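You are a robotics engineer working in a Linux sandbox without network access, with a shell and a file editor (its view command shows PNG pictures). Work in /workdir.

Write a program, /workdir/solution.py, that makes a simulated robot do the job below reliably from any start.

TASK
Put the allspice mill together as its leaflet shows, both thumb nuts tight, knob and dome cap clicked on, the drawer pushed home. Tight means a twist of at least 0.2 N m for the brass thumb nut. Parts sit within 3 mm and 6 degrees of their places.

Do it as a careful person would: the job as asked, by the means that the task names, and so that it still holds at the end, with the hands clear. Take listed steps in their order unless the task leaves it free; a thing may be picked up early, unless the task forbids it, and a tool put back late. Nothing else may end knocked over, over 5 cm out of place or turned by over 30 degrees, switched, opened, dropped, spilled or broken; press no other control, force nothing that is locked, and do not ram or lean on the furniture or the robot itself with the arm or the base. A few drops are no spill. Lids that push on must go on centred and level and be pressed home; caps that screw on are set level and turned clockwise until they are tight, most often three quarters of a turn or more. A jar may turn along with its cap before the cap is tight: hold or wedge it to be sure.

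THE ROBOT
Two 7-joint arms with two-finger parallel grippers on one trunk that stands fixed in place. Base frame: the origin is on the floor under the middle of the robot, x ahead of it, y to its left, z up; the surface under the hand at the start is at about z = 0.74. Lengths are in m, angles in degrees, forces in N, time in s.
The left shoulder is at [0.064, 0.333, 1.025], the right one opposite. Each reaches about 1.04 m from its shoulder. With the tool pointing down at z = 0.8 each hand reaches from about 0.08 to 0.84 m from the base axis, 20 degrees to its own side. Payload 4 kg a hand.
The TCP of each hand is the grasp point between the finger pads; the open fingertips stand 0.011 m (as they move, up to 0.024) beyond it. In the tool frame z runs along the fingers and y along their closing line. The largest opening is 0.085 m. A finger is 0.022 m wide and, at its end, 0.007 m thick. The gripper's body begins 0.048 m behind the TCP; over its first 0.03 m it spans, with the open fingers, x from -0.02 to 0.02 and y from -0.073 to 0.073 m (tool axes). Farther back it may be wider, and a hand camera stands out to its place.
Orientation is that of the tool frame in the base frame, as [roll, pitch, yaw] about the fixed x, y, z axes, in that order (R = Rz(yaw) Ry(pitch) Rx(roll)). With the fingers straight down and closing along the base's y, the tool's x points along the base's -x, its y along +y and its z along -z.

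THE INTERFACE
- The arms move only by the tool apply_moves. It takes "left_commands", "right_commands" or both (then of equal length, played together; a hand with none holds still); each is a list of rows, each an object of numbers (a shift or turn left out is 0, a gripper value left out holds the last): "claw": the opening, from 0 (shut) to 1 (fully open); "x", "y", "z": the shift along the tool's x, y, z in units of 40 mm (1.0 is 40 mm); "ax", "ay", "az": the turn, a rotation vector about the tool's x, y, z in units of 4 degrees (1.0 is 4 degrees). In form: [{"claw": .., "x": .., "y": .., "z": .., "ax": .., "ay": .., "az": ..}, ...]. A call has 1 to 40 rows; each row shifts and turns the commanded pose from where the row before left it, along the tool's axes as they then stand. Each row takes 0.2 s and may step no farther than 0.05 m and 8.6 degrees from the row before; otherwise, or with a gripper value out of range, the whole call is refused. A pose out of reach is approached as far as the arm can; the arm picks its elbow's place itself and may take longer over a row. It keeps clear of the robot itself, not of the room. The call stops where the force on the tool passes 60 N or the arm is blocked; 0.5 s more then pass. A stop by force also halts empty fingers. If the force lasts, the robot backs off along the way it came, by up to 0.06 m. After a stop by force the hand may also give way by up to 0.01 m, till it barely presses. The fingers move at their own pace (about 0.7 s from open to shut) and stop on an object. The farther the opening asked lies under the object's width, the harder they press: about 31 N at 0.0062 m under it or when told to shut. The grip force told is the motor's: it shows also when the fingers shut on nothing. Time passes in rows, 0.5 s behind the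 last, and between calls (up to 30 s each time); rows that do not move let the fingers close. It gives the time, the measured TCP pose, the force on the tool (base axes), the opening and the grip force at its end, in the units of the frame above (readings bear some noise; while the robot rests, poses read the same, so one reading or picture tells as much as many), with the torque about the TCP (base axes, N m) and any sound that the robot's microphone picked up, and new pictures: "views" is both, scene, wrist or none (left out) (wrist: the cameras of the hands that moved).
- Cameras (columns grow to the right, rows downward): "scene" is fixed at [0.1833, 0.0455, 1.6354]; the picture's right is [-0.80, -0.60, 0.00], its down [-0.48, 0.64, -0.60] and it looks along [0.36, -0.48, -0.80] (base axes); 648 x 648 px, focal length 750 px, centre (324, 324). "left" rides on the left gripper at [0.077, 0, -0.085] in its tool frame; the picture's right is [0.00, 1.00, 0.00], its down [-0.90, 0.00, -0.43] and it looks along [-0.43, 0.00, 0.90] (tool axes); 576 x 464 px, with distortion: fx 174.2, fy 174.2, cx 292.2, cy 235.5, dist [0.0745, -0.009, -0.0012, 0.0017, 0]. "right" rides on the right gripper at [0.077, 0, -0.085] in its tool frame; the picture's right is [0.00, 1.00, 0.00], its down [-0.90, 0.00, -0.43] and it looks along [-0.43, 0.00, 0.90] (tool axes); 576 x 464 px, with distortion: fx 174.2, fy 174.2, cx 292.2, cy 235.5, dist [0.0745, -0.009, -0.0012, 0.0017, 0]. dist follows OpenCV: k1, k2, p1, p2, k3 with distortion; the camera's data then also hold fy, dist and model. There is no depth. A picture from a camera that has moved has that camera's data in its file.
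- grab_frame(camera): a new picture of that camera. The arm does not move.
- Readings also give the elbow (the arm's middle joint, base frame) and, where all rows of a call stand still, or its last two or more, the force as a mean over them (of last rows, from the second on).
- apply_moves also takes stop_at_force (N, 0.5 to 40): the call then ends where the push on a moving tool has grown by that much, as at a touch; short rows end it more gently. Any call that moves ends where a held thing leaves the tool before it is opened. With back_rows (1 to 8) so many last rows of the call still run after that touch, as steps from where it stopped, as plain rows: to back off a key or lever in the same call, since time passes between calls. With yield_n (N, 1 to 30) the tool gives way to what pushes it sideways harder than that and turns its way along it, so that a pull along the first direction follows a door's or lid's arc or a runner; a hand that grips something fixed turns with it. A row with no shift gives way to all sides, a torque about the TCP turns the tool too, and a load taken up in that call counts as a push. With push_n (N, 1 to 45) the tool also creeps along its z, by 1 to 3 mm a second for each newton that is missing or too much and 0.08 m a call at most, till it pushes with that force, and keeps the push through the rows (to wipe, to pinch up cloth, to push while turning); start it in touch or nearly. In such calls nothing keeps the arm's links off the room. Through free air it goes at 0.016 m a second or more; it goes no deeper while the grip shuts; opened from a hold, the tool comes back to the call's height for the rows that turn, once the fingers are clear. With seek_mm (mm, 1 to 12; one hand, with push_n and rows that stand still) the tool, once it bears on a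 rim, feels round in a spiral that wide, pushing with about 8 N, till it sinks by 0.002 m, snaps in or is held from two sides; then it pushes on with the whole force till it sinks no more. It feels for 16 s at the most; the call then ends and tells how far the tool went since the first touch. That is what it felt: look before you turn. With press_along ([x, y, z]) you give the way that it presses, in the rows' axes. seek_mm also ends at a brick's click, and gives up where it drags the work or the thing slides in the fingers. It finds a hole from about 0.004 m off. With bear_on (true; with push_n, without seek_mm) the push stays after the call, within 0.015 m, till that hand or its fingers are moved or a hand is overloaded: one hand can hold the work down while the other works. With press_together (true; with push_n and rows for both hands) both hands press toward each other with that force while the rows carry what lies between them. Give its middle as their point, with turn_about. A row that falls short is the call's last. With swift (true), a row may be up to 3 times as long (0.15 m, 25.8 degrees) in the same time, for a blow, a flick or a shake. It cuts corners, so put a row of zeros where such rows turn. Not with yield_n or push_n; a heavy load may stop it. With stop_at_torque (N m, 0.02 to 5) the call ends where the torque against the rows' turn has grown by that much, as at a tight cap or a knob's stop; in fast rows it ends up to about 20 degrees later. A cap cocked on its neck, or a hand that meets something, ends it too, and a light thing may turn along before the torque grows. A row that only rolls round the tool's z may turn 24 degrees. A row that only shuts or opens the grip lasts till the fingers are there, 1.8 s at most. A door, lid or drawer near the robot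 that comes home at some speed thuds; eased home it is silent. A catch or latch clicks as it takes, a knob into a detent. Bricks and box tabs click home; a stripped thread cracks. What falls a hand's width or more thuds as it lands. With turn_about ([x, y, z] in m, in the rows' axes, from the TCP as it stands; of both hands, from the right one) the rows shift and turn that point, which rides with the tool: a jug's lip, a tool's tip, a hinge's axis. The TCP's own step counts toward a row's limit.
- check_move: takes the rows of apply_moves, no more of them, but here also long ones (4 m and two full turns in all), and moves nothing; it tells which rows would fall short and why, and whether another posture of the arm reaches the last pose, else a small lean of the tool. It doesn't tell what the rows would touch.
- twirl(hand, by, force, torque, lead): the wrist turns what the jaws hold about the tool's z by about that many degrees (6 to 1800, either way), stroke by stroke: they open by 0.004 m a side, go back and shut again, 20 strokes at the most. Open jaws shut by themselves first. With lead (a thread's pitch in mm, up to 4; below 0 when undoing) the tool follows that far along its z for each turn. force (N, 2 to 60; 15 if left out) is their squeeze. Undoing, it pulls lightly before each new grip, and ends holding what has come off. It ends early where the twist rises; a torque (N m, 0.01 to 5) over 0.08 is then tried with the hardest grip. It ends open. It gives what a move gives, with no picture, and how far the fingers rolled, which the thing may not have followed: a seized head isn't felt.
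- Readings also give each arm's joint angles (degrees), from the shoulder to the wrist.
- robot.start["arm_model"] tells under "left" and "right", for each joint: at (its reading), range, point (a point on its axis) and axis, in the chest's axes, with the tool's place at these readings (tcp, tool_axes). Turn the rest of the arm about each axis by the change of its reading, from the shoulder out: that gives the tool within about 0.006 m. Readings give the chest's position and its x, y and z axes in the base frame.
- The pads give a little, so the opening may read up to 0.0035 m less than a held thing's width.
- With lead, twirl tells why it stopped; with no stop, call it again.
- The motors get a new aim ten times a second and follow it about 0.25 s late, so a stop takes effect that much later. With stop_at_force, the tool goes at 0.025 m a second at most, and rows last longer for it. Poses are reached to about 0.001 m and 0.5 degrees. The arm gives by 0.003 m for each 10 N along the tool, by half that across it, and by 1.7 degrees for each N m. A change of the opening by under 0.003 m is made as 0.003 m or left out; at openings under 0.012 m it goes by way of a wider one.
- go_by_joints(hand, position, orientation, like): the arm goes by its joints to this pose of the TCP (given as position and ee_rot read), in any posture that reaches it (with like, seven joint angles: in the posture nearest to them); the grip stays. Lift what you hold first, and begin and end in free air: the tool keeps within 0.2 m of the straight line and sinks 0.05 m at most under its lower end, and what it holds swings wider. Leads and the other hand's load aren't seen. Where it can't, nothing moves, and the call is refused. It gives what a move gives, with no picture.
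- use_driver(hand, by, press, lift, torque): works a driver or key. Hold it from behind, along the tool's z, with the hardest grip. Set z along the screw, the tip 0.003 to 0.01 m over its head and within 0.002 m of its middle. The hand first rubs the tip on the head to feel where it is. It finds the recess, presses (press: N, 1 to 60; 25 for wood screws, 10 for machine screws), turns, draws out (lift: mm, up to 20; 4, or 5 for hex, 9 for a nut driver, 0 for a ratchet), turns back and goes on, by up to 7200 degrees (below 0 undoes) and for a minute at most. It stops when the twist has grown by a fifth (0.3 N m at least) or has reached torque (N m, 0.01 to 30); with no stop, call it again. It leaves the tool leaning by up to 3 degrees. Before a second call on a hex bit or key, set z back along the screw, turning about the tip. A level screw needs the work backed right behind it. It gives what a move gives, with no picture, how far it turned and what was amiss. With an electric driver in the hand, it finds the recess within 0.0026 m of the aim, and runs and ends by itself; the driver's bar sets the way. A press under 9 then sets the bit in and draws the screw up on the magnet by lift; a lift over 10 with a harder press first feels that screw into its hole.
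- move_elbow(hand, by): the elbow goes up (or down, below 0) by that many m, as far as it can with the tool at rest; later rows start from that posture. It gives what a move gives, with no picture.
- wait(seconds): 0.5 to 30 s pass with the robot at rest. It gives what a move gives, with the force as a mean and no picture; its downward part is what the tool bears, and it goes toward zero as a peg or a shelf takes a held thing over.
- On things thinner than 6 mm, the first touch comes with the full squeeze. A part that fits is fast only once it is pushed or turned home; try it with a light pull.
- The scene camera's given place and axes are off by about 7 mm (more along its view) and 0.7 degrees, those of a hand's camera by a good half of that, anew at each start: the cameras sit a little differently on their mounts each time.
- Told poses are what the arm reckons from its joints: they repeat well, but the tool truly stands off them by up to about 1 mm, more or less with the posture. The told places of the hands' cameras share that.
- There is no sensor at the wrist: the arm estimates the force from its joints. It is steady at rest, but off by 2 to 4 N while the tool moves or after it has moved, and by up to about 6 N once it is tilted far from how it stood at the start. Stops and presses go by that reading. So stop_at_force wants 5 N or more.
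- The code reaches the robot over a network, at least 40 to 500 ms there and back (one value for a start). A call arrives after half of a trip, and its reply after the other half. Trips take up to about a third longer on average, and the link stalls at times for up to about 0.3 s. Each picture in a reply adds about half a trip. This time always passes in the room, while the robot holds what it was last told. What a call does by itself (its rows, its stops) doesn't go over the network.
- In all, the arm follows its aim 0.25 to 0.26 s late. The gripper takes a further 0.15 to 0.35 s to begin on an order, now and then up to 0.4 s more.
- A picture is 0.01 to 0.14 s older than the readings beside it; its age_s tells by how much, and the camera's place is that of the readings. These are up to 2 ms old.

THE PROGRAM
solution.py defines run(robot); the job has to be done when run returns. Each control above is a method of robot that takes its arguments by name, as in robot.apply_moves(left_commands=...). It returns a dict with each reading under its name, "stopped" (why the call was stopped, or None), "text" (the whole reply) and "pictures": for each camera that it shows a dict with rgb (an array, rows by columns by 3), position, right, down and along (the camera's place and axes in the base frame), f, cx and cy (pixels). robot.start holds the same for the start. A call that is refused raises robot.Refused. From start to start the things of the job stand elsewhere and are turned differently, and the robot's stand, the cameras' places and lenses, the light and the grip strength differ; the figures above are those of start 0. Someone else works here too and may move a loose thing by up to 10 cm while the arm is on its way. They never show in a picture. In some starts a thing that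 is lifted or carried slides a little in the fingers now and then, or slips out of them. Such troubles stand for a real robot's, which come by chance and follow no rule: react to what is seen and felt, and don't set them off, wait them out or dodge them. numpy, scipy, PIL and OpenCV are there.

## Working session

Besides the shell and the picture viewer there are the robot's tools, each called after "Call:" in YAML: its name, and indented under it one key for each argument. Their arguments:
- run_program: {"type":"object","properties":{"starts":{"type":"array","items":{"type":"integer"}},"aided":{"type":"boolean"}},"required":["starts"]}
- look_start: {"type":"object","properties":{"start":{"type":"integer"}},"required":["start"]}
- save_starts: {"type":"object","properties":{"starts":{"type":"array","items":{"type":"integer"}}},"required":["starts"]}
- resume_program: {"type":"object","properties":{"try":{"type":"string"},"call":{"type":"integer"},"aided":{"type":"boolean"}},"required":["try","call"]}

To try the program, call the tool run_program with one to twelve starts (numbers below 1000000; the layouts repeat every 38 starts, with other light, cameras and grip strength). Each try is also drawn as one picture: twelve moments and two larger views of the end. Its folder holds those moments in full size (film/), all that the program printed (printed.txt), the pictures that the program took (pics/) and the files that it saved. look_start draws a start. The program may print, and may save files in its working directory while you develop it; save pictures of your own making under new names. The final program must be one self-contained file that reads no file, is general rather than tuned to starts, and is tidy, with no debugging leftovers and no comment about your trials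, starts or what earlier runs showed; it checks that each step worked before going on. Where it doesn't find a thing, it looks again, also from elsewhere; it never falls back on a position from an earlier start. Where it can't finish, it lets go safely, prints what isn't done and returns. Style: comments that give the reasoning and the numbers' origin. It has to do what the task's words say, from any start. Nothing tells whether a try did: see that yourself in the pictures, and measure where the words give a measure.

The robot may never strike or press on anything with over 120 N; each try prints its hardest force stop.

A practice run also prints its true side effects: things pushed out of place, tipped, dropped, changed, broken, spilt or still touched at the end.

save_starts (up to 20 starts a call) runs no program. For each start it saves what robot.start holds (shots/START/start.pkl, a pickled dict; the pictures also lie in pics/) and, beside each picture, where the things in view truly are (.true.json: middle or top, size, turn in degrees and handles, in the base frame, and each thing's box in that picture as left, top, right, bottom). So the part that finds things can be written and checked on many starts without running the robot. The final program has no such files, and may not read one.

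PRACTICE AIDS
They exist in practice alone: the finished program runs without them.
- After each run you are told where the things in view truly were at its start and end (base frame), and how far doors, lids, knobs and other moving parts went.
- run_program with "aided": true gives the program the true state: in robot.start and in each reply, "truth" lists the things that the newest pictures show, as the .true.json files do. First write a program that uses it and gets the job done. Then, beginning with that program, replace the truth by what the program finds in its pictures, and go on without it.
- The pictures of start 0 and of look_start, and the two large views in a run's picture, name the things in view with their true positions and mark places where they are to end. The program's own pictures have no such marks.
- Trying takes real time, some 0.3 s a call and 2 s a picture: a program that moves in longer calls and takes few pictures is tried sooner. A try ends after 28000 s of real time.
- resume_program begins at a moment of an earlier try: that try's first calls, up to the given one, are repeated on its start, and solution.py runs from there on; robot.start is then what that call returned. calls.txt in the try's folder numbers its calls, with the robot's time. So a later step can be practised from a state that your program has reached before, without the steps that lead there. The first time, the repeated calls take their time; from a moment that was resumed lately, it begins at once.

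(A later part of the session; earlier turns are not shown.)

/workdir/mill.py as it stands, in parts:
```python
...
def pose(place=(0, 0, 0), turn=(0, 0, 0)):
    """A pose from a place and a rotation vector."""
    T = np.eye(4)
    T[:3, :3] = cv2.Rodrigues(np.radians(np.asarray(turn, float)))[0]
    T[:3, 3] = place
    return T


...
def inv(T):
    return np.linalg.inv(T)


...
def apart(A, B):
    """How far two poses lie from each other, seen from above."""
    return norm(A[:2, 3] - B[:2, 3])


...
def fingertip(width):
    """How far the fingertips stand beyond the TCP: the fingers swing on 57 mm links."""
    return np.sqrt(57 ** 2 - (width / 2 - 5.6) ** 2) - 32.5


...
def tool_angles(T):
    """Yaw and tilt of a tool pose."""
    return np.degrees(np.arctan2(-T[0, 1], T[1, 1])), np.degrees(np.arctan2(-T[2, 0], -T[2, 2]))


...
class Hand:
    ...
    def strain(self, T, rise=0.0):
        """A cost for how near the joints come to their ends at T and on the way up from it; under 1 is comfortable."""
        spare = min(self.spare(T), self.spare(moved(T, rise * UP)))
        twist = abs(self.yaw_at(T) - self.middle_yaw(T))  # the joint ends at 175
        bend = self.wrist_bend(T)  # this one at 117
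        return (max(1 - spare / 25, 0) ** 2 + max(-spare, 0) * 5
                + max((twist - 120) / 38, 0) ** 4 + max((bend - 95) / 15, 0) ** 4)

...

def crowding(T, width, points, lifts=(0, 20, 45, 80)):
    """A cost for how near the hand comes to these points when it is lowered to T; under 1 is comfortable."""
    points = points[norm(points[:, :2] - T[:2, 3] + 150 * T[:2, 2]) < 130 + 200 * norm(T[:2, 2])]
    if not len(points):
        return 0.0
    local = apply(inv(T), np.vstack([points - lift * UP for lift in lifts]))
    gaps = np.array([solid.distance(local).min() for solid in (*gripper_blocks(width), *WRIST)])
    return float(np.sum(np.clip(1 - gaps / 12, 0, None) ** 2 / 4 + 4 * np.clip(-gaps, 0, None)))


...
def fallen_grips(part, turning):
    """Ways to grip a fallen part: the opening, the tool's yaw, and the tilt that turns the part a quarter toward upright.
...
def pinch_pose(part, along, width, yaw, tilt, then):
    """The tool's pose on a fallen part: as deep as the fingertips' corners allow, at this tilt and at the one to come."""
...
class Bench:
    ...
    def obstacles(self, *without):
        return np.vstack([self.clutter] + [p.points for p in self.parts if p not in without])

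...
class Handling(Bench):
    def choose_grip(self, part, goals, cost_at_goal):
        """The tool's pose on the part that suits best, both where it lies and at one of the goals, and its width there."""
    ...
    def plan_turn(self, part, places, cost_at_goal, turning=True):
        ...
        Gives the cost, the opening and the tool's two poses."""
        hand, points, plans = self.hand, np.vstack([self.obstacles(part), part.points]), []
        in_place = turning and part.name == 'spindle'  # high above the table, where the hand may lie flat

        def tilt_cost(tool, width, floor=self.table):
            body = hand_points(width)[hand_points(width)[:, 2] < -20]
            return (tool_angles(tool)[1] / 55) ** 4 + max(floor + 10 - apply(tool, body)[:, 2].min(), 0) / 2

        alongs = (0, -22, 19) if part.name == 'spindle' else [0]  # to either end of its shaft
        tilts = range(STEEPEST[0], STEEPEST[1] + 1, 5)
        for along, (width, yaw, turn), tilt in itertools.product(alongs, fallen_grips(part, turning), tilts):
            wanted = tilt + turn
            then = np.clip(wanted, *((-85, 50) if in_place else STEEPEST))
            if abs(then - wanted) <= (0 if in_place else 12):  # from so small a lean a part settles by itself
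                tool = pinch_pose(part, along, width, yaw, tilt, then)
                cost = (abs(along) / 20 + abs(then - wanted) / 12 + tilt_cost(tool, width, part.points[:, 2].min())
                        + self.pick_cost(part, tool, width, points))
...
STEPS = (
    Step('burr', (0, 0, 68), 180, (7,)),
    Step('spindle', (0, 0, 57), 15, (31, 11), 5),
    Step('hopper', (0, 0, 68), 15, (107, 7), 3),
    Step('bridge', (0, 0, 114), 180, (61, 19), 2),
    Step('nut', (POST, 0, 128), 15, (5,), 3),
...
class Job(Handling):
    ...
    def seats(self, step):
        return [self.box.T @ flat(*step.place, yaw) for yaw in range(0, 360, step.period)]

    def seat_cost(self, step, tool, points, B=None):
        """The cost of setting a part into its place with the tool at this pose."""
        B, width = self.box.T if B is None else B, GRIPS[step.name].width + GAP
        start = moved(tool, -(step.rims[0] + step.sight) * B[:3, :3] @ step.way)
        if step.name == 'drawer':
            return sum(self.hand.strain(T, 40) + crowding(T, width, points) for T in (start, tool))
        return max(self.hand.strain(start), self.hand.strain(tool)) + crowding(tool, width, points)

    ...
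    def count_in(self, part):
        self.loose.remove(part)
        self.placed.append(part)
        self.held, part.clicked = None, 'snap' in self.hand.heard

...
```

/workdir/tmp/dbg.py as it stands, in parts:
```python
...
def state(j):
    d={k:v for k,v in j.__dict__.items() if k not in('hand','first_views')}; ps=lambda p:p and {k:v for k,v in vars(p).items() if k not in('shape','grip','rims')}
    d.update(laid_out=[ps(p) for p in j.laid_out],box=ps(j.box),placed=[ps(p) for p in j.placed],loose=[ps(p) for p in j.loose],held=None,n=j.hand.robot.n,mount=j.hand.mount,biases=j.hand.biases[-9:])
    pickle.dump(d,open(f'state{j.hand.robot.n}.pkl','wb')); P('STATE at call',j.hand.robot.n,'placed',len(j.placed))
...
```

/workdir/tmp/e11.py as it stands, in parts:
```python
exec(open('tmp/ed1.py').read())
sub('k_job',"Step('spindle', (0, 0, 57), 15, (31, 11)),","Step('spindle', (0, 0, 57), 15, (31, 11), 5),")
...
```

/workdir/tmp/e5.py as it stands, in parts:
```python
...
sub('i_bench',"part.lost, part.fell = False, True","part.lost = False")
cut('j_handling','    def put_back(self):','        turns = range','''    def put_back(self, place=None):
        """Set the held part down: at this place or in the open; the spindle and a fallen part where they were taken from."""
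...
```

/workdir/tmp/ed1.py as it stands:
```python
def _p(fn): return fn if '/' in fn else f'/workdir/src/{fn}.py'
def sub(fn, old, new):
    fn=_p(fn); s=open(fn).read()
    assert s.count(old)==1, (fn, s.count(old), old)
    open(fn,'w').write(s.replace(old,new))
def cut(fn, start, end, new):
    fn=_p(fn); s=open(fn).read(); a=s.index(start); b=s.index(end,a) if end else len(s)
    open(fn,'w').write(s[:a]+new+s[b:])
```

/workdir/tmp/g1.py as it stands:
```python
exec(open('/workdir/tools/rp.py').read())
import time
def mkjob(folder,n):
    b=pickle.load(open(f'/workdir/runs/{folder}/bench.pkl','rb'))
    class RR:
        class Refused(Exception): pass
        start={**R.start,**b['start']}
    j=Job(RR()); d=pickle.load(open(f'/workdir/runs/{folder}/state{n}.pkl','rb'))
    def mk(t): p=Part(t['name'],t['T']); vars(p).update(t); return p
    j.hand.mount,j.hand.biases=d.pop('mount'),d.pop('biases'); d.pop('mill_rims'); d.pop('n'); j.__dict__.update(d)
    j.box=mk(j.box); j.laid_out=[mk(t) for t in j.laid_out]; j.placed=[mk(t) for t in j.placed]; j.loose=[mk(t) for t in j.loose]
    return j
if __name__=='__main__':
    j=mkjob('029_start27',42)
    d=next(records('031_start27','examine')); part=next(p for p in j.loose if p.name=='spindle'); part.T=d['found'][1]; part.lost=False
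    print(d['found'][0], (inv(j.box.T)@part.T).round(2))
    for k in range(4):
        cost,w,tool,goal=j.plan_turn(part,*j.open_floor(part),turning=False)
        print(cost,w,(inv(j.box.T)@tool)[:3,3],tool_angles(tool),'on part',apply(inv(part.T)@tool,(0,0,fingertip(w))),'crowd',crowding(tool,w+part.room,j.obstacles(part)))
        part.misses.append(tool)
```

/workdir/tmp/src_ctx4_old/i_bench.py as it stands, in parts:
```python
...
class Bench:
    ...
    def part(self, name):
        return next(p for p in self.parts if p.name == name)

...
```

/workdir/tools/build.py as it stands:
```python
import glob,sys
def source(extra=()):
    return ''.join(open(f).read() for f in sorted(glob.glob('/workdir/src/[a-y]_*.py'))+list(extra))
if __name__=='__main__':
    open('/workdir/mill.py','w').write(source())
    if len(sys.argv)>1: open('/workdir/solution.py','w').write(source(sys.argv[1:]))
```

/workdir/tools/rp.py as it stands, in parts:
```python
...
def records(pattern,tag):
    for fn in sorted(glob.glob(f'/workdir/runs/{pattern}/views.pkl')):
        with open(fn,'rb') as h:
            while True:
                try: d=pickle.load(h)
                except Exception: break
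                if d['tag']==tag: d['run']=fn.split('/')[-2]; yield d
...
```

```bash
cd /workdir; export OMP_NUM_THREADS=1 OPENBLAS_NUM_THREADS=1; cat > tmp/g2.py <<'EOF'
exec(open('/workdir/tmp/g1.py').read().split("if __name__")[0])
j=mkjob('029_start27',42)
d=next(records('031_start27','examine')); part=next(p for p in j.loose if p.name=='spindle'); part.T=d['found'][1]; part.lost=False
pts=np.vstack([j.obstacles(part),part.points])
for along in (-22,0,19,27,34):
    out=[]
    for (w,yaw,turn),tilt in itertools.product(fallen_grips(part,False),range(-55,36,5)):
        tool=pinch_pose(part,along,w,yaw,tilt,tilt)
        out.append((crowding(tool,w+13,pts,range(0,81,5)),crowding(tool,w+6,pts,range(0,81,5)),j.hand.strain(tool,55),yaw,tilt,(inv(j.box.T)@tool@pose((0,0,fingertip(w))))[:3,3]))
    print(along)
    for o in sorted(out,key=lambda o:o[0]+o[2]+(o[4]/55)**4)[:3]: print('   ',np.round(o[:5],2),o[5])
EOF
python3 tmp/g2.py
```

```text
-22
    [  1.16   1.87   0.   249.52 -10.  ] [-34.83   7.3   77.64]
    [ 1.16  1.87  0.   69.52 10.  ] [-34.83   7.3   77.64]
    [  2.46   3.61   0.   249.52 -15.  ] [-35.58   7.44  77.81]
0
    [ 31.8   66.44   0.   249.52 -35.  ] [-58.3   11.67  70.59]
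    [ 35.01  68.53   0.   249.52 -30.  ] [-57.65  11.55  70.17]
    [36.52 73.36  0.   69.52 -5.  ] [-52.45  10.58  69.  ]
19
    [ 24.06  22.61   0.25  69.52 -10.  ] [-68.9   13.65  61.73]
    [ 24.06  22.61   0.25 249.52  10.  ] [-68.9   13.65  61.73]
    [ 23.92  22.47   0.82  69.52 -15.  ] [-68.15  13.51  61.9 ]
27
    [ 7.68  4.83  0.   69.52  0.  ] [-77.69  15.29  58.49]
    [  7.68   4.83   0.   249.52   0.  ] [-77.69  15.29  58.49]
    [ 9.4   6.53  0.03 69.52 -5.  ] [-76.92  15.15  58.52]
34
    [ 0.39  0.51  0.   69.52  0.  ] [-84.03  16.47  56.77]
    [  0.39   0.51   0.   249.52   0.  ] [-84.03  16.47  56.77]
    [  0.36   0.47   0.08 249.52   5.  ] [-83.43  16.36  57.8 ]
```

```bash
cd /workdir; export OMP_NUM_THREADS=1 OPENBLAS_NUM_THREADS=1; cat > tmp/g3.py <<'EOF'
exec(open('/workdir/tmp/g1.py').read().split("if __name__")[0])
import glob,re
for folder in sys.argv[1:]:
    n=min(int(re.findall(r'state(\d+)',f)[0]) for f in glob.glob(f'/workdir/runs/{folder}/state*.pkl'))
    j=mkjob(folder,n); t=time.time(); out=[]
    for step in STEPS:
        part=min((p for p in j.loose if p.name==step.name), key=lambda p: apart(p.T, j.seats(step)[0]))
        points=j.obstacles(part); G,w=j.choose_grip(part,j.seats(step),lambda tool:j.seat_cost(step,tool,points))
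        out.append(f"{step.name[:3]} {tool_angles(G)[0]:.0f},{tool_angles(G)[1]:.0f}"+(f" @{G[0,3]:.0f}" if abs(G[0,3])>20 else ''))
        j.count_in(part); part.T=j.seats(step)[0]
    print(folder[4:],'%.1f'%(time.time()-t),' '.join(out))
EOF
F="029_start20 029_start21 029_start22 029_start23 029_start24 029_start25 029_start27 029_start28 029_start32 029_start33 029_start35 029_start37"
cp -r src tmp/src_now; cp tmp/src_ctx11_a/*.py src/; python3 tools/build.py; python3 tmp/g3.py $F > tmp/g3_old.txt; cp tmp/src_now/*.py src/; rm -r tmp/src_now
cat > tmp/e12.py <<'EOF'
exec(open('tmp/ed1.py').read())
sub('h_grips',"lifts=(0, 20, 45, 80))","lifts=(*range(0, 50, 7), 65, 80))")
sub('j_handling',"alongs = (0, -22, 19) if part.name == 'spindle' else [0]  # to either end of its shaft","alongs = (0, -22, 19, 34) if part.name == 'spindle' else [0]  # to either end of its shaft, and to its square")
EOF
python3 tmp/e12.py; python3 tools/build.py; python3 tmp/g3.py $F > tmp/g3_new.txt; paste -d'\n' tmp/g3_old.txt tmp/g3_new.txt; python3 tmp/g1.py
```

```text
start20 0.8 bur 180,0 spi 75,0 hop 75,0 bri -0,0 nut 135,0 nut 105,-10 bus 180,0 rin 45,0 cra -0,0 kno 60,0 cap 90,0 dra -90,-20
start20 2.2 bur 180,0 spi 75,0 hop 75,0 bri -0,0 nut 135,0 nut 105,-10 bus 180,0 rin 45,0 cra -0,0 kno 60,0 cap 90,0 dra -90,-20
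start21 1.2 bur 180,0 spi 105,0 hop 90,0 bri -0,0 nut -135,0 nut 60,0 bus 90,0 rin 45,0 cra 90,0 kno 180,-20 cap 75,0 dra 90,0
start21 2.8 bur 180,0 spi 105,0 hop 90,0 bri -0,0 nut -135,0 nut 60,0 bus 90,0 rin 45,0 cra 90,0 kno 180,-20 cap 75,0 dra 90,0
start22 1.2 bur 180,0 spi -135,-20 hop 90,0 bri 180,-10 nut 45,0 nut 45,0 bus 90,0 rin 135,-10 cra -0,-10 kno 60,0 cap 90,0 dra 90,0
start22 3.1 bur 180,0 spi -135,-20 hop 90,0 bri 180,-10 nut 45,0 nut 45,0 bus 90,0 rin 135,-10 cra -0,-10 kno 60,0 cap 90,0 dra 90,0
start23 0.7 bur 180,0 spi 75,0 hop 90,0 bri 180,0 nut 45,0 nut 45,0 bus -105,0 rin 45,0 cra 180,0 kno 135,0 cap 45,0 dra -90,-20
start23 1.8 bur 180,0 spi 75,0 hop 90,0 bri 180,0 nut 45,0 nut 45,0 bus -105,0 rin 45,0 cra 180,0 kno 135,0 cap 45,0 dra -90,-20
start24 2.1 bur 180,0 spi -135,-10 hop 90,0 bri -0,0 nut 60,0 nut 135,-30 bus 165,-40 rin 45,0 cra 180,0 kno 120,-10 cap 45,0 dra 90,0
start24 4.5 bur 180,0 spi -135,-10 hop 90,0 bri -0,0 nut 60,0 nut 135,-30 bus 165,-40 rin 45,0 cra 180,0 kno 120,-10 cap 45,0 dra 90,0
start25 1.2 bur 180,-10 spi 135,-10 hop 75,0 bri -0,0 nut 45,0 nut 45,0 bus 60,0 rin 45,0 cra 90,0 kno 120,-10 cap 75,0 dra 90,0
start25 2.6 bur 180,-10 spi 135,-10 hop 75,0 bri -0,0 nut 45,0 nut 45,0 bus 60,0 rin 45,0 cra 90,0 kno 120,-10 cap 75,0 dra 90,0
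start27 1.7 bur 180,-10 spi 105,0 hop 75,0 bri -0,0 nut 75,0 nut 45,0 bus -165,-30 rin 45,0 cra 180,0 kno 120,0 cap 150,-10 dra -90,-20
start27 3.9 bur 180,-10 spi 105,0 hop 75,0 bri -0,0 nut 75,0 nut 45,0 bus -165,-30 rin 45,0 cra 180,0 kno 120,0 cap 150,-10 dra -90,-20
start28 0.7 bur 180,0 spi 75,0 hop 90,0 bri -0,0 nut 45,0 nut 45,0 bus 90,0 rin 45,0 cra -0,0 kno 60,0 cap 45,0 dra -90,-20
start28 1.6 bur 180,0 spi 75,0 hop 90,0 bri -0,0 nut 45,0 nut 45,0 bus 90,0 rin 45,0 cra -0,0 kno 60,0 cap 45,0 dra -90,-20
start32 2.1 bur 135,-10 spi 165,-20 hop 90,0 bri -0,10 nut 180,-10 nut 45,0 bus 90,0 rin 60,0 cra 180,0 kno 165,-10 cap 45,0 dra -90,-20
start32 5.1 bur 135,-10 spi 165,-20 hop 90,0 bri -0,10 nut 180,-10 nut 45,0 bus 90,0 rin 60,0 cra 180,0 kno 165,-10 cap 45,0 dra -90,-20
start33 1.0 bur 180,0 spi -165,-10 hop 75,0 bri -0,0 nut 60,0 nut 75,0 bus 180,-10 rin 75,0 cra -0,0 kno 75,0 cap 60,0 dra 90,0
start33 2.0 bur 180,0 spi -165,-10 hop 75,0 bri -0,0 nut 60,0 nut 75,0 bus 180,-10 rin 75,0 cra -0,0 kno 75,0 cap 60,0 dra 90,0
start35 1.5 bur 180,0 spi 105,0 hop 90,0 bri -0,0 nut 30,0 nut -150,-40 bus 105,0 rin 60,0 cra -0,0 kno 75,0 cap 45,0 dra -90,-20
start35 3.2 bur 180,0 spi 105,0 hop 90,0 bri -0,0 nut 30,0 nut -150,-40 bus 105,0 rin 60,0 cra -0,0 kno 75,0 cap 45,0 dra -90,-20
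start37 1.6 bur 180,0 spi 75,0 hop 60,0 bri -0,0 nut 60,0 nut 60,0 bus 180,-30 rin 105,-10 cra 180,0 kno 60,0 cap 45,0 dra -90,-20
start37 3.7 bur 180,0 spi 75,0 hop 60,0 bri -0,0 nut 60,0 nut 60,0 bus 180,-30 rin 105,-10 cra 180,0 kno 60,0 cap 45,0 dra -90,-20
0.38392395667634893 [[ -0.39   0.17  -0.91   8.39]
 [  0.05   0.98   0.17  -0.77]
 [  0.92   0.02  -0.39 104.35]
 [  0.     0.     0.     1.  ]]
2.0896657052357908 8 [-84.03  16.47  81.25] (np.float64(69.51701368803866), np.float64(7.016709298534876e-15)) on part [ -7.37  -0.17 105.1 ] crowd 0.3609995405550064
2.211119488872612 8 [-84.03  16.47  81.25] (np.float64(-110.48298631196133), np.float64(7.016709298534876e-15)) on part [ -7.37  -0.17 105.1 ] crowd 0.35647441770247995
2.211152900020627 8 [-29.35   6.27 101.45] (np.float64(-110.48298631196133), np.float64(-14.999999999999993)) on part [-7.11 -0.16 51.52] crowd 0.9363247748302319
2.483585528626165 8 [-30.65   6.52 101.74] (np.float64(69.51701368803866), np.float64(10.000000000000005)) on part [-7.56 -0.17 50.88] crowd 1.2039101132603682
```

```bash
cd /workdir; export OMP_NUM_THREADS=1 OPENBLAS_NUM_THREADS=1; python3 tools/build.py tmp/dbg.py; (timeout 200 python3 tmp/mock.py 200 2>&1 | tail -3); python3 tools/build.py src/z_run.py; python3 -m pyflakes solution.py; awk 'length>130' solution.py | wc -l; wc -l solution.py; tail -16 solution.py
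```

```text
solution.TimeUp

maxrss MB 222.68359375
2
2216 solution.py
        self.travel(tool_pose(place, np.clip(hand.yaw, 90, 270)), OPEN, look=False)


def run(robot):
    job = Job(robot)
    try:
        job.prepare()
        job.assemble()
        print('The mill is put together.')
    except Exception as trouble:  # whatever it is, what is held has to be set down
        left = ', '.join(step.name for step in STEPS[len(job.placed):]) or 'none'
        print(f'The mill is not finished: {trouble}. Parts that are not set in: {left}.')
    try:
        job.withdraw()
    except Trouble as trouble:
        print(f"The hand couldn't be taken away: {trouble}.")
python3.13: No module named pyflakes
```

Call:
run_program:
  starts: [154,157,159,160,161,162,165,170,178,181,182,183]

```text
start 154: the program ran to its end; ended at 1173 s after 392 calls; force stops 0; side effects: none; picture: runs/034_start154/film.png
truly, at the start (base frame, m): walnut mill box middle [0.652, -0.37, 0.806], turned -82.0 degrees; ring burr middle [0.549, -0.579, 0.75], turned 7.0 degrees; burr spindle middle [0.715, -0.2, 0.804], turned -90.0 degrees; copper hopper middle [0.412, -0.267, 0.763], turned -159.0 degrees; iron bridge middle [0.66, -0.165, 0.767], turned -90.0 degrees; brass bush middle [0.601, -0.09, 0.75], turned 34.0 degrees; red grind ring middle [0.404, -0.556, 0.747], turned 167.0 degrees; steel crank middle [0.659, -0.562, 0.749], turned 41.0 degrees; catch drawer middle [0.554, -0.229, 0.76], turned -103.0 degrees; brass thumb nut middle [0.471, -0.472, 0.747], turned 172.0 degrees; brass thumb nut middle [0.53, -0.353, 0.747], turned 172.0 degrees; black dome cap middle [0.595, -0.713, 0.749], turned -154.0 degrees; walnut crank knob middle [0.539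, -0.518, 0.754], turned 43.0 degrees; cork stopper middle [0.482, -0.049, 0.752], turned -90.0 degrees; cork stopper middle [0.482, 0.013, 0.752], turned -90.0 degrees; price sign middle [0.56, 0.015, 0.763], turned -90.0 degrees
truly, at the end (base frame, m): walnut mill box middle [0.652, -0.37, 0.806], turned -82.0 degrees; ring burr middle [0.652, -0.369, 0.818], turned -82.0 degrees; burr spindle middle [0.652, -0.37, 0.856], turned -82.0 degrees; copper hopper middle [0.652, -0.369, 0.831], turned -167.0 degrees; iron bridge middle [0.651, -0.369, 0.858], turned -82.0 degrees; brass bush middle [0.652, -0.37, 0.864], turned 36.0 degrees; red grind ring middle [0.652, -0.37, 0.881], turned -169.0 degrees; steel crank middle [0.658, -0.406, 0.898], turned -81.0 degrees; catch drawer middle [0.622, -0.374, 0.772], turned -82.0 degrees; brass thumb nut middle [0.644, -0.318, 0.869], turned 149.0 degrees; brass thumb nut middle [0.659, -0.421, 0.869], turned 150.0 degrees; black dome cap middle [0.652, -0.371, 0.913], turned -132.0 degrees; walnut crank knob middle [0.664, -0.442, 0.906], turned 53.0 degrees; lemongrass stalk middle [0.497, 0.399, 0.787], turned -90.0 degrees; top rail middle [0.497, 0.225, 0.746], turned -88.0 degrees; cork stopper middle [0.482, -0.049, 0.752], turned -90.0 degrees
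The mill is put together.

start 157: the program ran to its end; ended at 2196 s after 436 calls; force stops 0; side effects: none; picture: runs/034_start157/film.png
truly, at the start (base frame, m): walnut mill box middle [0.696, -0.347, 0.806], turned -91.0 degrees; ring burr middle [0.569, -0.513, 0.75], turned 89.0 degrees; burr spindle middle [0.757, -0.203, 0.804], turned -85.0 degrees; copper hopper middle [0.56, -0.16, 0.763], turned -57.0 degrees; iron bridge middle [0.699, -0.173, 0.767], turned -85.0 degrees; brass bush middle [0.814, -0.048, 0.75], turned 54.0 degrees; red grind ring middle [0.617, -0.661, 0.747], turned 118.0 degrees; steel crank middle [0.568, -0.393, 0.749], turned -56.0 degrees; catch drawer middle [0.415, -0.373, 0.76], turned 17.0 degrees; brass thumb nut middle [0.381, -0.514, 0.747], turned -109.0 degrees; brass thumb nut middle [0.735, -0.645, 0.747], turned 177.0 degrees; black dome cap middle [0.542, -0.313, 0.749], turned -168.0 degrees; walnut crank knob middle [0.737, -0.508, 0.754], turned -61.0 degrees; cork stopper middle [0.532, 0.013, 0.752], turned -90.0 degrees; cork stopper middle [0.532, -0.049, 0.752], turned -90.0 degrees; cork stopper middle [0.532, 0.075, 0.752], turned -90.0 degrees
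truly, at the end (base frame, m): walnut mill box middle [0.696, -0.347, 0.806], turned -91.0 degrees; ring burr middle [0.696, -0.347, 0.818], turned 92.0 degrees; burr spindle middle [0.706, -0.171, 0.776], turned -103.0 degrees; copper hopper middle [0.56, -0.16, 0.763], turned -57.0 degrees; iron bridge middle [0.699, -0.173, 0.767], turned -86.0 degrees; brass bush middle [0.814, -0.048, 0.75], turned 54.0 degrees; red grind ring middle [0.617, -0.661, 0.747], turned 118.0 degrees; steel crank middle [0.568, -0.393, 0.749], turned -56.0 degrees; catch drawer middle [0.415, -0.373, 0.76], turned 17.0 degrees; brass thumb nut middle [0.381, -0.514, 0.747], turned -109.0 degrees; brass thumb nut middle [0.735, -0.645, 0.747], turned 177.0 degrees; black dome cap middle [0.542, -0.313, 0.749], turned -168.0 degrees; walnut crank knob middle [0.737, -0.508, 0.754], turned -61.0 degrees; lemongrass stalk middle [0.547, 0.399, 0.787], turned -90.0 degrees; top rail middle [0.547, 0.225, 0.746], turned -88.0 degrees; cork stopper middle [0.532, -0.049, 0.752], turned -90.0 degrees
The mill is not finished: looking for the parts again and again has led nowhere. Parts that are not set in: spindle, hopper, bridge, nut, nut, bush, ring, crank, knob, cap, drawer.

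start 159: the program ran to its end; ended at 777 s after 297 calls; force stops 0; side effects: none; picture: runs/034_start159/film.png
truly, at the start (base frame, m): walnut mill box middle [0.66, -0.439, 0.806], turned -85.0 degrees; ring burr middle [0.467, -0.686, 0.75], turned 82.0 degrees; burr spindle middle [0.635, -0.234, 0.804], turned -84.0 degrees; copper hopper middle [0.486, -0.257, 0.763], turned 45.0 degrees; iron bridge middle [0.577, -0.205, 0.767], turned -84.0 degrees; brass bush middle [0.692, -0.14, 0.75], turned 36.0 degrees; red grind ring middle [0.33, -0.455, 0.747], turned -107.0 degrees; steel crank middle [0.463, -0.609, 0.749], turned 164.0 degrees; catch drawer middle [0.494, -0.397, 0.76], turned -145.0 degrees; brass thumb nut middle [0.594, -0.559, 0.747], turned -86.0 degrees; brass thumb nut middle [0.654, -0.725, 0.747], turned 116.0 degrees; black dome cap middle [0.618, -0.664, 0.749], turned -180.0 degrees; walnut crank knob middle [0.402, -0.324, 0.754], turned -161.0 degrees; header sign middle [0.701, -0.035, 0.83], turned -90.0 degrees; rack upright middle [0.627, -0.007, 0.782], turned -90.0 degrees; rack upright middle [0.627, -0.063, 0.782], turned -90.0 degrees
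truly, at the end (base frame, m): walnut mill box middle [0.66, -0.439, 0.806], turned -85.0 degrees; ring burr middle [0.66, -0.439, 0.818], turned 96.0 degrees; burr spindle middle [0.66, -0.439, 0.856], turned -85.0 degrees; copper hopper middle [0.66, -0.439, 0.831], turned 50.0 degrees; iron bridge middle [0.659, -0.438, 0.858], turned -85.0 degrees; brass bush middle [0.66, -0.439, 0.864], turned 38.0 degrees; red grind ring middle [0.66, -0.439, 0.881], turned -103.0 degrees; steel crank middle [0.663, -0.475, 0.898], turned -84.0 degrees; catch drawer middle [0.63, -0.443, 0.772], turned -85.0 degrees; brass thumb nut middle [0.665, -0.491, 0.869], turned -110.0 degrees; brass thumb nut middle [0.655, -0.387, 0.869], turned 95.0 degrees; black dome cap middle [0.66, -0.44, 0.913], turned -159.0 degrees; walnut crank knob middle [0.667, -0.512, 0.906], turned -154.0 degrees; lemongrass stalk middle [0.497, 0.349, 0.787], turned -90.0 degrees; spindle stand middle [0.604, -0.202, 0.751], turned -84.0 degrees; cork stopper middle [0.482, -0.099, 0.752], turned -90.0 degrees
The mill is put together.

start 160: the program ran to its end; ended at 745 s after 314 calls; force stops 0; side effects: none; picture: runs/034_start160/film.png
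truly, at the start (base frame, m): walnut mill box middle [0.656, -0.444, 0.806], turned 82.0 degrees; ring burr middle [0.435, -0.669, 0.75], turned 60.0 degrees; burr spindle middle [0.712, -0.304, 0.804], turned -90.0 degrees; copper hopper middle [0.554, -0.226, 0.763], turned 151.0 degrees; iron bridge middle [0.657, -0.269, 0.767], turned -90.0 degrees; brass bush middle [0.483, -0.289, 0.75], turned 168.0 degrees; red grind ring middle [0.426, -0.765, 0.747], turned 12.0 degrees; steel crank middle [0.67, -0.639, 0.749], turned -159.0 degrees; catch drawer middle [0.371, -0.415, 0.76], turned 38.0 degrees; brass thumb nut middle [0.482, -0.481, 0.747], turned -135.0 degrees; brass thumb nut middle [0.569, -0.578, 0.747], turned -179.0 degrees; black dome cap middle [0.487, -0.549, 0.749], turned -83.0 degrees; walnut crank knob middle [0.653, -0.788, 0.754], turned 171.0 degrees; cork stopper middle [0.482, -0.025, 0.752], turned -90.0 degrees; cork stopper middle [0.482, -0.087, 0.752], turned -90.0 degrees; cork stopper middle [0.482, -0.149, 0.752], turned -90.0 degrees
truly, at the end (base frame, m): walnut mill box middle [0.552, -0.444, 0.806], turned 82.0 degrees; ring burr middle [0.553, -0.443, 0.818], turned 83.0 degrees; burr spindle middle [0.552, -0.444, 0.856], turned -98.0 degrees; copper hopper middle [0.552, -0.443, 0.831], turned 158.0 degrees; iron bridge middle [0.553, -0.445, 0.858], turned -98.0 degrees; brass bush middle [0.553, -0.444, 0.864], turned 173.0 degrees; red grind ring middle [0.553, -0.444, 0.881], turned 33.0 degrees; steel crank middle [0.557, -0.408, 0.898], turned 82.0 degrees; catch drawer middle [0.582, -0.448, 0.772], turned 82.0 degrees; brass thumb nut middle [0.545, -0.495, 0.869], turned -159.0 degrees; brass thumb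 nut middle [0.56, -0.392, 0.869], turned 161.0 degrees; black dome cap middle [0.552, -0.443, 0.913], turned -77.0 degrees; walnut crank knob middle [0.563, -0.372, 0.906], turned 176.0 degrees; lemongrass stalk middle [0.497, 0.299, 0.787], turned -90.0 degrees; cork stopper middle [0.482, -0.149, 0.752], turned -90.0 degrees; cork stopper middle [0.482, -0.087, 0.752], turned -90.0 degrees
The mill is put together.

start 161: the program ran to its end; ended at 935 s after 333 calls; force stops 0; side effects: none; picture: runs/034_start161/film.png
truly, at the start (base frame, m): walnut mill box middle [0.685, -0.285, 0.806], turned -89.0 degrees; ring burr middle [0.426, -0.276, 0.75], turned -176.0 degrees; burr spindle middle [0.765, -0.15, 0.804], turned -90.0 degrees; copper hopper middle [0.528, -0.251, 0.763], turned 39.0 degrees; iron bridge middle [0.71, -0.115, 0.767], turned -90.0 degrees; brass bush middle [0.866, -0.012, 0.75], turned -54.0 degrees; red grind ring middle [0.647, -0.611, 0.747], turned -174.0 degrees; steel crank middle [0.487, -0.401, 0.749], turned -137.0 degrees; catch drawer middle [0.599, -0.134, 0.76], turned -20.0 degrees; brass thumb nut middle [0.569, -0.538, 0.747], turned -32.0 degrees; brass thumb nut middle [0.626, -0.395, 0.747], turned -144.0 degrees; black dome cap middle [0.605, -0.491, 0.749], turned 160.0 degrees; walnut crank knob middle [0.76, -0.526, 0.754], turned 91.0 degrees; cork stopper middle [0.532, 0.001, 0.752], turned -90.0 degrees; rack upright middle [0.677, 0.037, 0.782], turned -90.0 degrees; price sign middle [0.61, 0.065, 0.763], turned -90.0 degrees
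truly, at the end (base frame, m): walnut mill box middle [0.685, -0.285, 0.806], turned -89.0 degrees; ring burr middle [0.685, -0.285, 0.818], turned -92.0 degrees; burr spindle middle [0.685, -0.286, 0.856], turned -88.0 degrees; copper hopper middle [0.686, -0.284, 0.831], turned 55.0 degrees; iron bridge middle [0.684, -0.285, 0.858], turned -89.0 degrees; brass bush middle [0.685, -0.286, 0.864], turned -75.0 degrees; red grind ring middle [0.685, -0.286, 0.881], turned -169.0 degrees; steel crank middle [0.686, -0.322, 0.897], turned -89.0 degrees; catch drawer middle [0.655, -0.286, 0.772], turned -89.0 degrees; brass thumb nut middle [0.684, -0.233, 0.869], turned -43.0 degrees; brass thumb nut middle [0.686, -0.337, 0.869], turned -172.0 degrees; black dome cap middle [0.685, -0.287, 0.913], turned 178.0 degrees; walnut crank knob middle [0.687, -0.359, 0.905], turned 92.0 degrees; lemongrass stalk middle [0.547, 0.449, 0.787], turned -90.0 degrees; top rail middle [0.547, 0.275, 0.746], turned -88.0 degrees; cork stopper middle [0.532, 0.125, 0.752], turned -90.0 degrees
The mill is put together.

start 162: the program ran to its end; ended at 1037 s after 375 calls; force stops 0; side effects: none; picture: runs/034_start162/film.png
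truly, at the start (base frame, m): walnut mill box middle [0.639, -0.355, 0.806], turned -84.0 degrees; ring burr middle [0.573, -0.583, 0.75], turned 0.0 degrees; burr spindle middle [0.707, -0.219, 0.804], turned -92.0 degrees; copper hopper middle [0.853, -0.092, 0.763], turned 72.0 degrees; iron bridge middle [0.654, -0.182, 0.767], turned -92.0 degrees; brass bush middle [0.551, -0.147, 0.75], turned -150.0 degrees; red grind ring middle [0.441, -0.481, 0.747], turned 148.0 degrees; steel crank middle [0.501, -0.688, 0.749], turned -129.0 degrees; catch drawer middle [0.457, -0.319, 0.76], turned 82.0 degrees; brass thumb nut middle [0.551, -0.514, 0.747], turned 179.0 degrees; brass thumb nut middle [0.518, -0.46, 0.747], turned -124.0 degrees; black dome cap middle [0.694, -0.544, 0.749], turned 13.0 degrees; walnut crank knob middle [0.596, -0.468, 0.754], turned -147.0 degrees; header sign middle [0.701, 0.015, 0.83], turned -90.0 degrees; rack upright middle [0.627, -0.013, 0.782], turned -90.0 degrees; rack upright middle [0.627, 0.043, 0.782], turned -90.0 degrees
truly, at the end (base frame, m): walnut mill box middle [0.64, -0.411, 0.806], turned -83.0 degrees; ring burr middle [0.64, -0.412, 0.818], turned -83.0 degrees; burr spindle middle [0.64, -0.412, 0.856], turned -84.0 degrees; copper hopper middle [0.64, -0.411, 0.831], turned 19.0 degrees; iron bridge middle [0.64, -0.411, 0.858], turned -83.0 degrees; brass bush middle [0.64, -0.411, 0.864], turned -140.0 degrees; red grind ring middle [0.64, -0.411, 0.881], turned 159.0 degrees; steel crank middle [0.645, -0.447, 0.898], turned -82.0 degrees; catch drawer middle [0.61, -0.415, 0.772], turned -83.0 degrees; brass thumb nut middle [0.646, -0.463, 0.869], turned 157.0 degrees; brass thumb nut middle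 [0.633, -0.36, 0.869], turned -174.0 degrees; black dome cap middle [0.64, -0.412, 0.913], turned 1.0 degrees; walnut crank knob middle [0.65, -0.484, 0.906], turned -134.0 degrees; lemongrass stalk middle [0.497, 0.399, 0.787], turned -90.0 degrees; top rail middle [0.497, 0.225, 0.746], turned -88.0 degrees; spindle stand middle [0.68, -0.183, 0.751], turned -92.0 degrees
The mill is put together.

start 165: the program ran to its end; ended at 762 s after 303 calls; force stops 0; side effects: none; picture: runs/034_start165/film.png
truly, at the start (base frame, m): walnut mill box middle [0.648, -0.356, 0.806], turned -90.0 degrees; ring burr middle [0.414, -0.429, 0.75], turned 85.0 degrees; burr spindle middle [0.715, -0.225, 0.804], turned -91.0 degrees; copper hopper middle [0.521, -0.392, 0.763], turned 178.0 degrees; iron bridge middle [0.66, -0.189, 0.767], turned -91.0 degrees; brass bush middle [0.775, -0.092, 0.75], turned 130.0 degrees; red grind ring middle [0.691, -0.559, 0.747], turned -177.0 degrees; steel crank middle [0.698, -0.659, 0.749], turned -85.0 degrees; catch drawer middle [0.393, -0.34, 0.76], turned -114.0 degrees; brass thumb nut middle [0.433, -0.246, 0.747], turned -125.0 degrees; brass thumb nut middle [0.504, -0.552, 0.747], turned -45.0 degrees; black dome cap middle [0.394, -0.593, 0.749], turned 173.0 degrees; walnut crank knob middle [0.531, -0.271, 0.754], turned 167.0 degrees; cork stopper middle [0.482, -0.049, 0.752], turned -90.0 degrees; cork stopper middle [0.482, 0.013, 0.752], turned -90.0 degrees; price sign middle [0.56, 0.015, 0.763], turned -90.0 degrees
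truly, at the end (base frame, m): walnut mill box middle [0.648, -0.356, 0.806], turned -90.0 degrees; ring burr middle [0.648, -0.355, 0.818], turned 90.0 degrees; burr spindle middle [0.648, -0.356, 0.856], turned -90.0 degrees; copper hopper middle [0.648, -0.356, 0.831], turned 164.0 degrees; iron bridge middle [0.648, -0.355, 0.858], turned -90.0 degrees; brass bush middle [0.648, -0.356, 0.864], turned 133.0 degrees; red grind ring middle [0.648, -0.356, 0.881], turned -174.0 degrees; steel crank middle [0.648, -0.392, 0.898], turned -90.0 degrees; catch drawer middle [0.618, -0.356, 0.772], turned -90.0 degrees; brass thumb nut middle [0.649, -0.304, 0.869], turned -150.0 degrees; brass thumb nut middle [0.648, -0.408, 0.869], turned -71.0 degrees; black dome cap middle [0.648, -0.357, 0.913], turned -173.0 degrees; walnut crank knob middle [0.648, -0.429, 0.906], turned 162.0 degrees; lemongrass stalk middle [0.497, 0.399, 0.787], turned -90.0 degrees; top rail middle [0.497, 0.225, 0.746], turned -88.0 degrees; spindle stand middle [0.687, -0.19, 0.751], turned -92.0 degrees
The mill is put together.

start 170: the program ran to its end; ended at 881 s after 355 calls; force stops 0; side effects: none; picture: runs/034_start170/film.png
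truly, at the start (base frame, m): walnut mill box middle [0.624, -0.414, 0.806], turned 122.0 degrees; ring burr middle [0.398, -0.447, 0.75], turned -136.0 degrees; burr spindle middle [0.715, -0.25, 0.804], turned -90.0 degrees; copper hopper middle [0.789, -0.1, 0.763], turned 20.0 degrees; iron bridge middle [0.66, -0.215, 0.767], turned -90.0 degrees; brass bush middle [0.607, -0.139, 0.75], turned -175.0 degrees; red grind ring middle [0.616, -0.55, 0.747], turned -53.0 degrees; steel crank middle [0.495, -0.757, 0.749], turned -169.0 degrees; catch drawer middle [0.452, -0.306, 0.76], turned 124.0 degrees; brass thumb nut middle [0.677, -0.658, 0.747], turned -79.0 degrees; brass thumb nut middle [0.762, -0.715, 0.747], turned -74.0 degrees; black dome cap middle [0.67, -0.56, 0.749], turned -109.0 degrees; walnut crank knob middle [0.463, -0.486, 0.754], turned -26.0 degrees; cork stopper middle [0.482, -0.037, 0.752], turned -90.0 degrees; cork stopper middle [0.482, 0.025, 0.752], turned -90.0 degrees; cork stopper middle [0.482, -0.099, 0.752], turned -90.0 degrees
truly, at the end (base frame, m): walnut mill box middle [0.571, -0.456, 0.806], turned 123.0 degrees; ring burr middle [0.571, -0.456, 0.818], turned -57.0 degrees; burr spindle middle [0.571, -0.455, 0.856], turned -147.0 degrees; copper hopper middle [0.57, -0.455, 0.831], turned -38.0 degrees; iron bridge middle [0.571, -0.456, 0.858], turned -57.0 degrees; brass bush middle [0.571, -0.456, 0.864], turned -166.0 degrees; red grind ring middle [0.571, -0.455, 0.881], turned -43.0 degrees; steel crank middle [0.551, -0.425, 0.898], turned 123.0 degrees; catch drawer middle [0.596, -0.44, 0.772], turned 123.0 degrees; brass thumb nut middle [0.543, -0.412, 0.869], turned -91.0 degrees; brass thumb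 nut middle [0.599, -0.5, 0.869], turned -96.0 degrees; black dome cap middle [0.571, -0.455, 0.913], turned -103.0 degrees; walnut crank knob middle [0.531, -0.394, 0.906], turned -20.0 degrees; lemongrass stalk middle [0.497, 0.349, 0.787], turned -90.0 degrees; cork stopper middle [0.482, -0.099, 0.752], turned -90.0 degrees; spindle stand middle [0.687, -0.215, 0.751], turned -90.0 degrees
The mill is put together.

start 178: the program ran to its end; ended at 855 s after 321 calls; force stops 0; side effects: none; picture: runs/034_start178/film.png
truly, at the start (base frame, m): walnut mill box middle [0.647, -0.385, 0.806], turned -87.0 degrees; ring burr middle [0.511, -0.626, 0.75], turned -37.0 degrees; burr spindle middle [0.661, -0.226, 0.804], turned -87.0 degrees; copper hopper middle [0.478, -0.11, 0.763], turned 175.0 degrees; iron bridge middle [0.604, -0.194, 0.767], turned -87.0 degrees; brass bush middle [0.802, -0.05, 0.75], turned -100.0 degrees; red grind ring middle [0.577, -0.716, 0.747], turned 2.0 degrees; steel crank middle [0.509, -0.368, 0.749], turned -130.0 degrees; catch drawer middle [0.47, -0.225, 0.76], turned 63.0 degrees; brass thumb nut middle [0.382, -0.526, 0.747], turned -80.0 degrees; brass thumb nut middle [0.387, -0.399, 0.747], turned -12.0 degrees; black dome cap middle [0.436, -0.372, 0.749], turned -87.0 degrees; walnut crank knob middle [0.642, -0.599, 0.754], turned 82.0 degrees; cork stopper middle [0.482, -0.049, 0.752], turned -90.0 degrees; cork stopper middle [0.482, 0.013, 0.752], turned -90.0 degrees; price sign middle [0.56, 0.015, 0.763], turned -90.0 degrees
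truly, at the end (base frame, m): walnut mill box middle [0.647, -0.385, 0.806], turned -87.0 degrees; ring burr middle [0.647, -0.386, 0.818], turned -85.0 degrees; burr spindle middle [0.647, -0.386, 0.856], turned -86.0 degrees; copper hopper middle [0.647, -0.385, 0.831], turned 179.0 degrees; iron bridge middle [0.647, -0.385, 0.858], turned -87.0 degrees; brass bush middle [0.647, -0.385, 0.864], turned -131.0 degrees; red grind ring middle [0.647, -0.385, 0.881], turned 18.0 degrees; steel crank middle [0.649, -0.422, 0.898], turned -86.0 degrees; catch drawer middle [0.617, -0.388, 0.772], turned -87.0 degrees; brass thumb nut middle [0.644, -0.333, 0.869], turned -89.0 degrees; brass thumb nut middle [0.65, -0.437, 0.869], turned -33.0 degrees; black dome cap middle [0.647, -0.386, 0.913], turned -85.0 degrees; walnut crank knob middle [0.652, -0.459, 0.906], turned 86.0 degrees; lemongrass stalk middle [0.497, 0.399, 0.787], turned -90.0 degrees; spindle stand middle [0.631, -0.192, 0.751], turned -87.0 degrees; top rail middle [0.497, 0.225, 0.746], turned -88.0 degrees
The mill is put together.
The hand couldn't be taken away: the arm's posture can't be changed (it found no way there; nothing moved).

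start 181: the program ran to its end; ended at 1306 s after 450 calls; force stops 0; side effects: none; picture: runs/034_start181/film.png
truly, at the start (base frame, m): walnut mill box middle [0.682, -0.431, 0.806], turned -104.0 degrees; ring burr middle [0.551, -0.475, 0.75], turned -12.0 degrees; burr spindle middle [0.765, -0.25, 0.804], turned -90.0 degrees; copper hopper middle [0.494, -0.201, 0.763], turned 83.0 degrees; iron bridge middle [0.71, -0.215, 0.767], turned -90.0 degrees; brass bush middle [0.83, -0.105, 0.75], turned 32.0 degrees; red grind ring middle [0.673, -0.703, 0.747], turned 126.0 degrees; steel crank middle [0.518, -0.612, 0.749], turned 61.0 degrees; catch drawer middle [0.597, -0.19, 0.76], turned -8.0 degrees; brass thumb nut middle [0.662, -0.544, 0.747], turned -87.0 degrees; brass thumb nut middle [0.478, -0.483, 0.747], turned 138.0 degrees; black dome cap middle [0.473, -0.432, 0.749], turned -168.0 degrees; walnut crank knob middle [0.503, -0.285, 0.754], turned 142.0 degrees; cork stopper middle [0.532, -0.037, 0.752], turned -90.0 degrees; cork stopper middle [0.532, 0.025, 0.752], turned -90.0 degrees; cork stopper middle [0.532, -0.099, 0.752], turned -90.0 degrees
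truly, at the end (base frame, m): walnut mill box middle [0.683, -0.431, 0.806], turned -104.0 degrees; ring burr middle [0.683, -0.431, 0.818], turned 78.0 degrees; burr spindle middle [0.682, -0.431, 0.856], turned -103.0 degrees; copper hopper middle [0.683, -0.43, 0.831], turned -6.0 degrees; iron bridge middle [0.682, -0.431, 0.858], turned -104.0 degrees; brass bush middle [0.682, -0.431, 0.864], turned -27.0 degrees; red grind ring middle [0.682, -0.432, 0.881], turned 124.0 degrees; steel crank middle [0.674, -0.468, 0.897], turned -103.0 degrees; catch drawer middle [0.653, -0.424, 0.772], turned -104.0 degrees; brass thumb nut middle [0.67, -0.481, 0.869], turned -139.0 degrees; brass thumb nut middle [0.695, -0.38, 0.869], turned 102.0 degrees; black dome cap middle [0.682, -0.433, 0.913], turned -166.0 degrees; walnut crank knob middle [0.666, -0.504, 0.905], turned 150.0 degrees; lemongrass stalk middle [0.547, 0.349, 0.787], turned -90.0 degrees; cork stopper middle [0.532, -0.099, 0.752], turned -90.0 degrees; top rail middle [0.547, 0.175, 0.746], turned -88.0 degrees
The mill is put together.

start 182: the program ran to its end; ended at 1365 s after 355 calls; force stops 0; side effects: none; picture: runs/034_start182/film.png
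truly, at the start (base frame, m): walnut mill box middle [0.623, -0.423, 0.806], turned 159.0 degrees; ring burr middle [0.728, -0.584, 0.75], turned -138.0 degrees; burr spindle middle [0.765, -0.234, 0.804], turned -89.0 degrees; copper hopper middle [0.46, -0.309, 0.763], turned 94.0 degrees; iron bridge middle [0.709, -0.199, 0.767], turned -89.0 degrees; brass bush middle [0.84, -0.11, 0.75], turned -162.0 degrees; red grind ring middle [0.753, -0.35, 0.747], turned -169.0 degrees; steel crank middle [0.377, -0.549, 0.749], turned -160.0 degrees; catch drawer middle [0.579, -0.256, 0.76], turned -97.0 degrees; brass thumb nut middle [0.62, -0.637, 0.747], turned -13.0 degrees; brass thumb nut middle [0.505, -0.559, 0.747], turned -136.0 degrees; black dome cap middle [0.633, -0.579, 0.749], turned -70.0 degrees; walnut crank knob middle [0.463, -0.467, 0.754], turned 105.0 degrees; cork stopper middle [0.532, -0.037, 0.752], turned -90.0 degrees; cork stopper middle [0.532, 0.025, 0.752], turned -90.0 degrees; cork stopper middle [0.532, -0.099, 0.752], turned -90.0 degrees
truly, at the end (base frame, m): walnut mill box middle [0.545, -0.41, 0.806], turned 178.0 degrees; ring burr middle [0.545, -0.41, 0.818], turned -1.0 degrees; burr spindle middle [0.544, -0.409, 0.856], turned -80.0 degrees; copper hopper middle [0.545, -0.409, 0.831], turned 151.0 degrees; iron bridge middle [0.545, -0.41, 0.858], turned -1.0 degrees; brass bush middle [0.84, -0.11, 0.75], turned -162.0 degrees; red grind ring middle [0.753, -0.35, 0.747], turned -169.0 degrees; steel crank middle [0.377, -0.549, 0.749], turned -160.0 degrees; catch drawer middle [0.579, -0.256, 0.76], turned -97.0 degrees; brass thumb nut middle [0.62, -0.637, 0.747], turned -13.0 degrees; brass thumb nut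 middle [0.493, -0.408, 0.869], turned -72.0 degrees; black dome cap middle [0.633, -0.579, 0.749], turned -70.0 degrees; walnut crank knob middle [0.46, -0.467, 0.754], turned 107.0 degrees; lemongrass stalk middle [0.547, 0.349, 0.787], turned -90.0 degrees; cork stopper middle [0.532, -0.099, 0.752], turned -90.0 degrees; top rail middle [0.547, 0.175, 0.746], turned -88.0 degrees
The mill is not finished: the nut slipped out of the fingers. Parts that are not set in: nut, nut, bush, ring, crank, knob, cap, drawer.

start 183: the program ran to its end; ended at 977 s after 347 calls; force stops 0; side effects: none; picture: runs/034_start183/film.png
truly, at the start (base frame, m): walnut mill box middle [0.749, -0.69, 0.806], turned 19.0 degrees; ring burr middle [0.452, -0.233, 0.75], turned 140.0 degrees; burr spindle middle [0.672, -0.273, 0.804], turned -94.0 degrees; copper hopper middle [0.448, -0.146, 0.763], turned -31.0 degrees; iron bridge middle [0.62, -0.234, 0.767], turned -94.0 degrees; brass bush middle [0.654, -0.084, 0.75], turned -122.0 degrees; red grind ring middle [0.606, -0.485, 0.747], turned -150.0 degrees; steel crank middle [0.518, -0.566, 0.749], turned 149.0 degrees; catch drawer middle [0.646, -0.401, 0.76], turned -95.0 degrees; brass thumb nut middle [0.554, -0.404, 0.747], turned -87.0 degrees; brass thumb nut middle [0.677, -0.564, 0.747], turned 94.0 degrees; black dome cap middle [0.557, -0.218, 0.749], turned -83.0 degrees; walnut crank knob middle [0.509, -0.461, 0.754], turned -79.0 degrees; cork stopper middle [0.482, -0.049, 0.752], turned -90.0 degrees; cork stopper middle [0.482, 0.013, 0.752], turned -90.0 degrees; cork stopper middle [0.482, 0.075, 0.752], turned -90.0 degrees
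truly, at the end (base frame, m): walnut mill box middle [0.557, -0.679, 0.806], turned 8.0 degrees; ring burr middle [0.558, -0.679, 0.818], turned -173.0 degrees; copper hopper middle [0.557, -0.679, 0.831], turned -69.0 degrees; iron bridge middle [0.556, -0.679, 0.858], turned 7.0 degrees; brass bush middle [0.557, -0.679, 0.864], turned -116.0 degrees; red grind ring middle [0.557, -0.679, 0.881], turned -145.0 degrees; steel crank middle [0.593, -0.675, 0.898], turned 6.0 degrees; catch drawer middle [0.562, -0.709, 0.772], turned 8.0 degrees; brass thumb nut middle [0.506, -0.686, 0.869], turned -119.0 degrees; brass thumb nut middle [0.609, -0.672, 0.869], turned 33.0 degrees; black dome cap middle [0.558, -0.679, 0.913], turned -91.0 degrees; walnut crank knob middle [0.63, -0.671, 0.906], turned -88.0 degrees; lemongrass stalk middle [0.497, 0.399, 0.787], turned -90.0 degrees; spindle stand middle [0.646, -0.236, 0.751], turned -94.0 degrees; top rail middle [0.497, 0.225, 0.746], turned -88.0 degrees; cork stopper middle [0.482, -0.049, 0.752], turned -90.0 degrees
The mill is put together.
```

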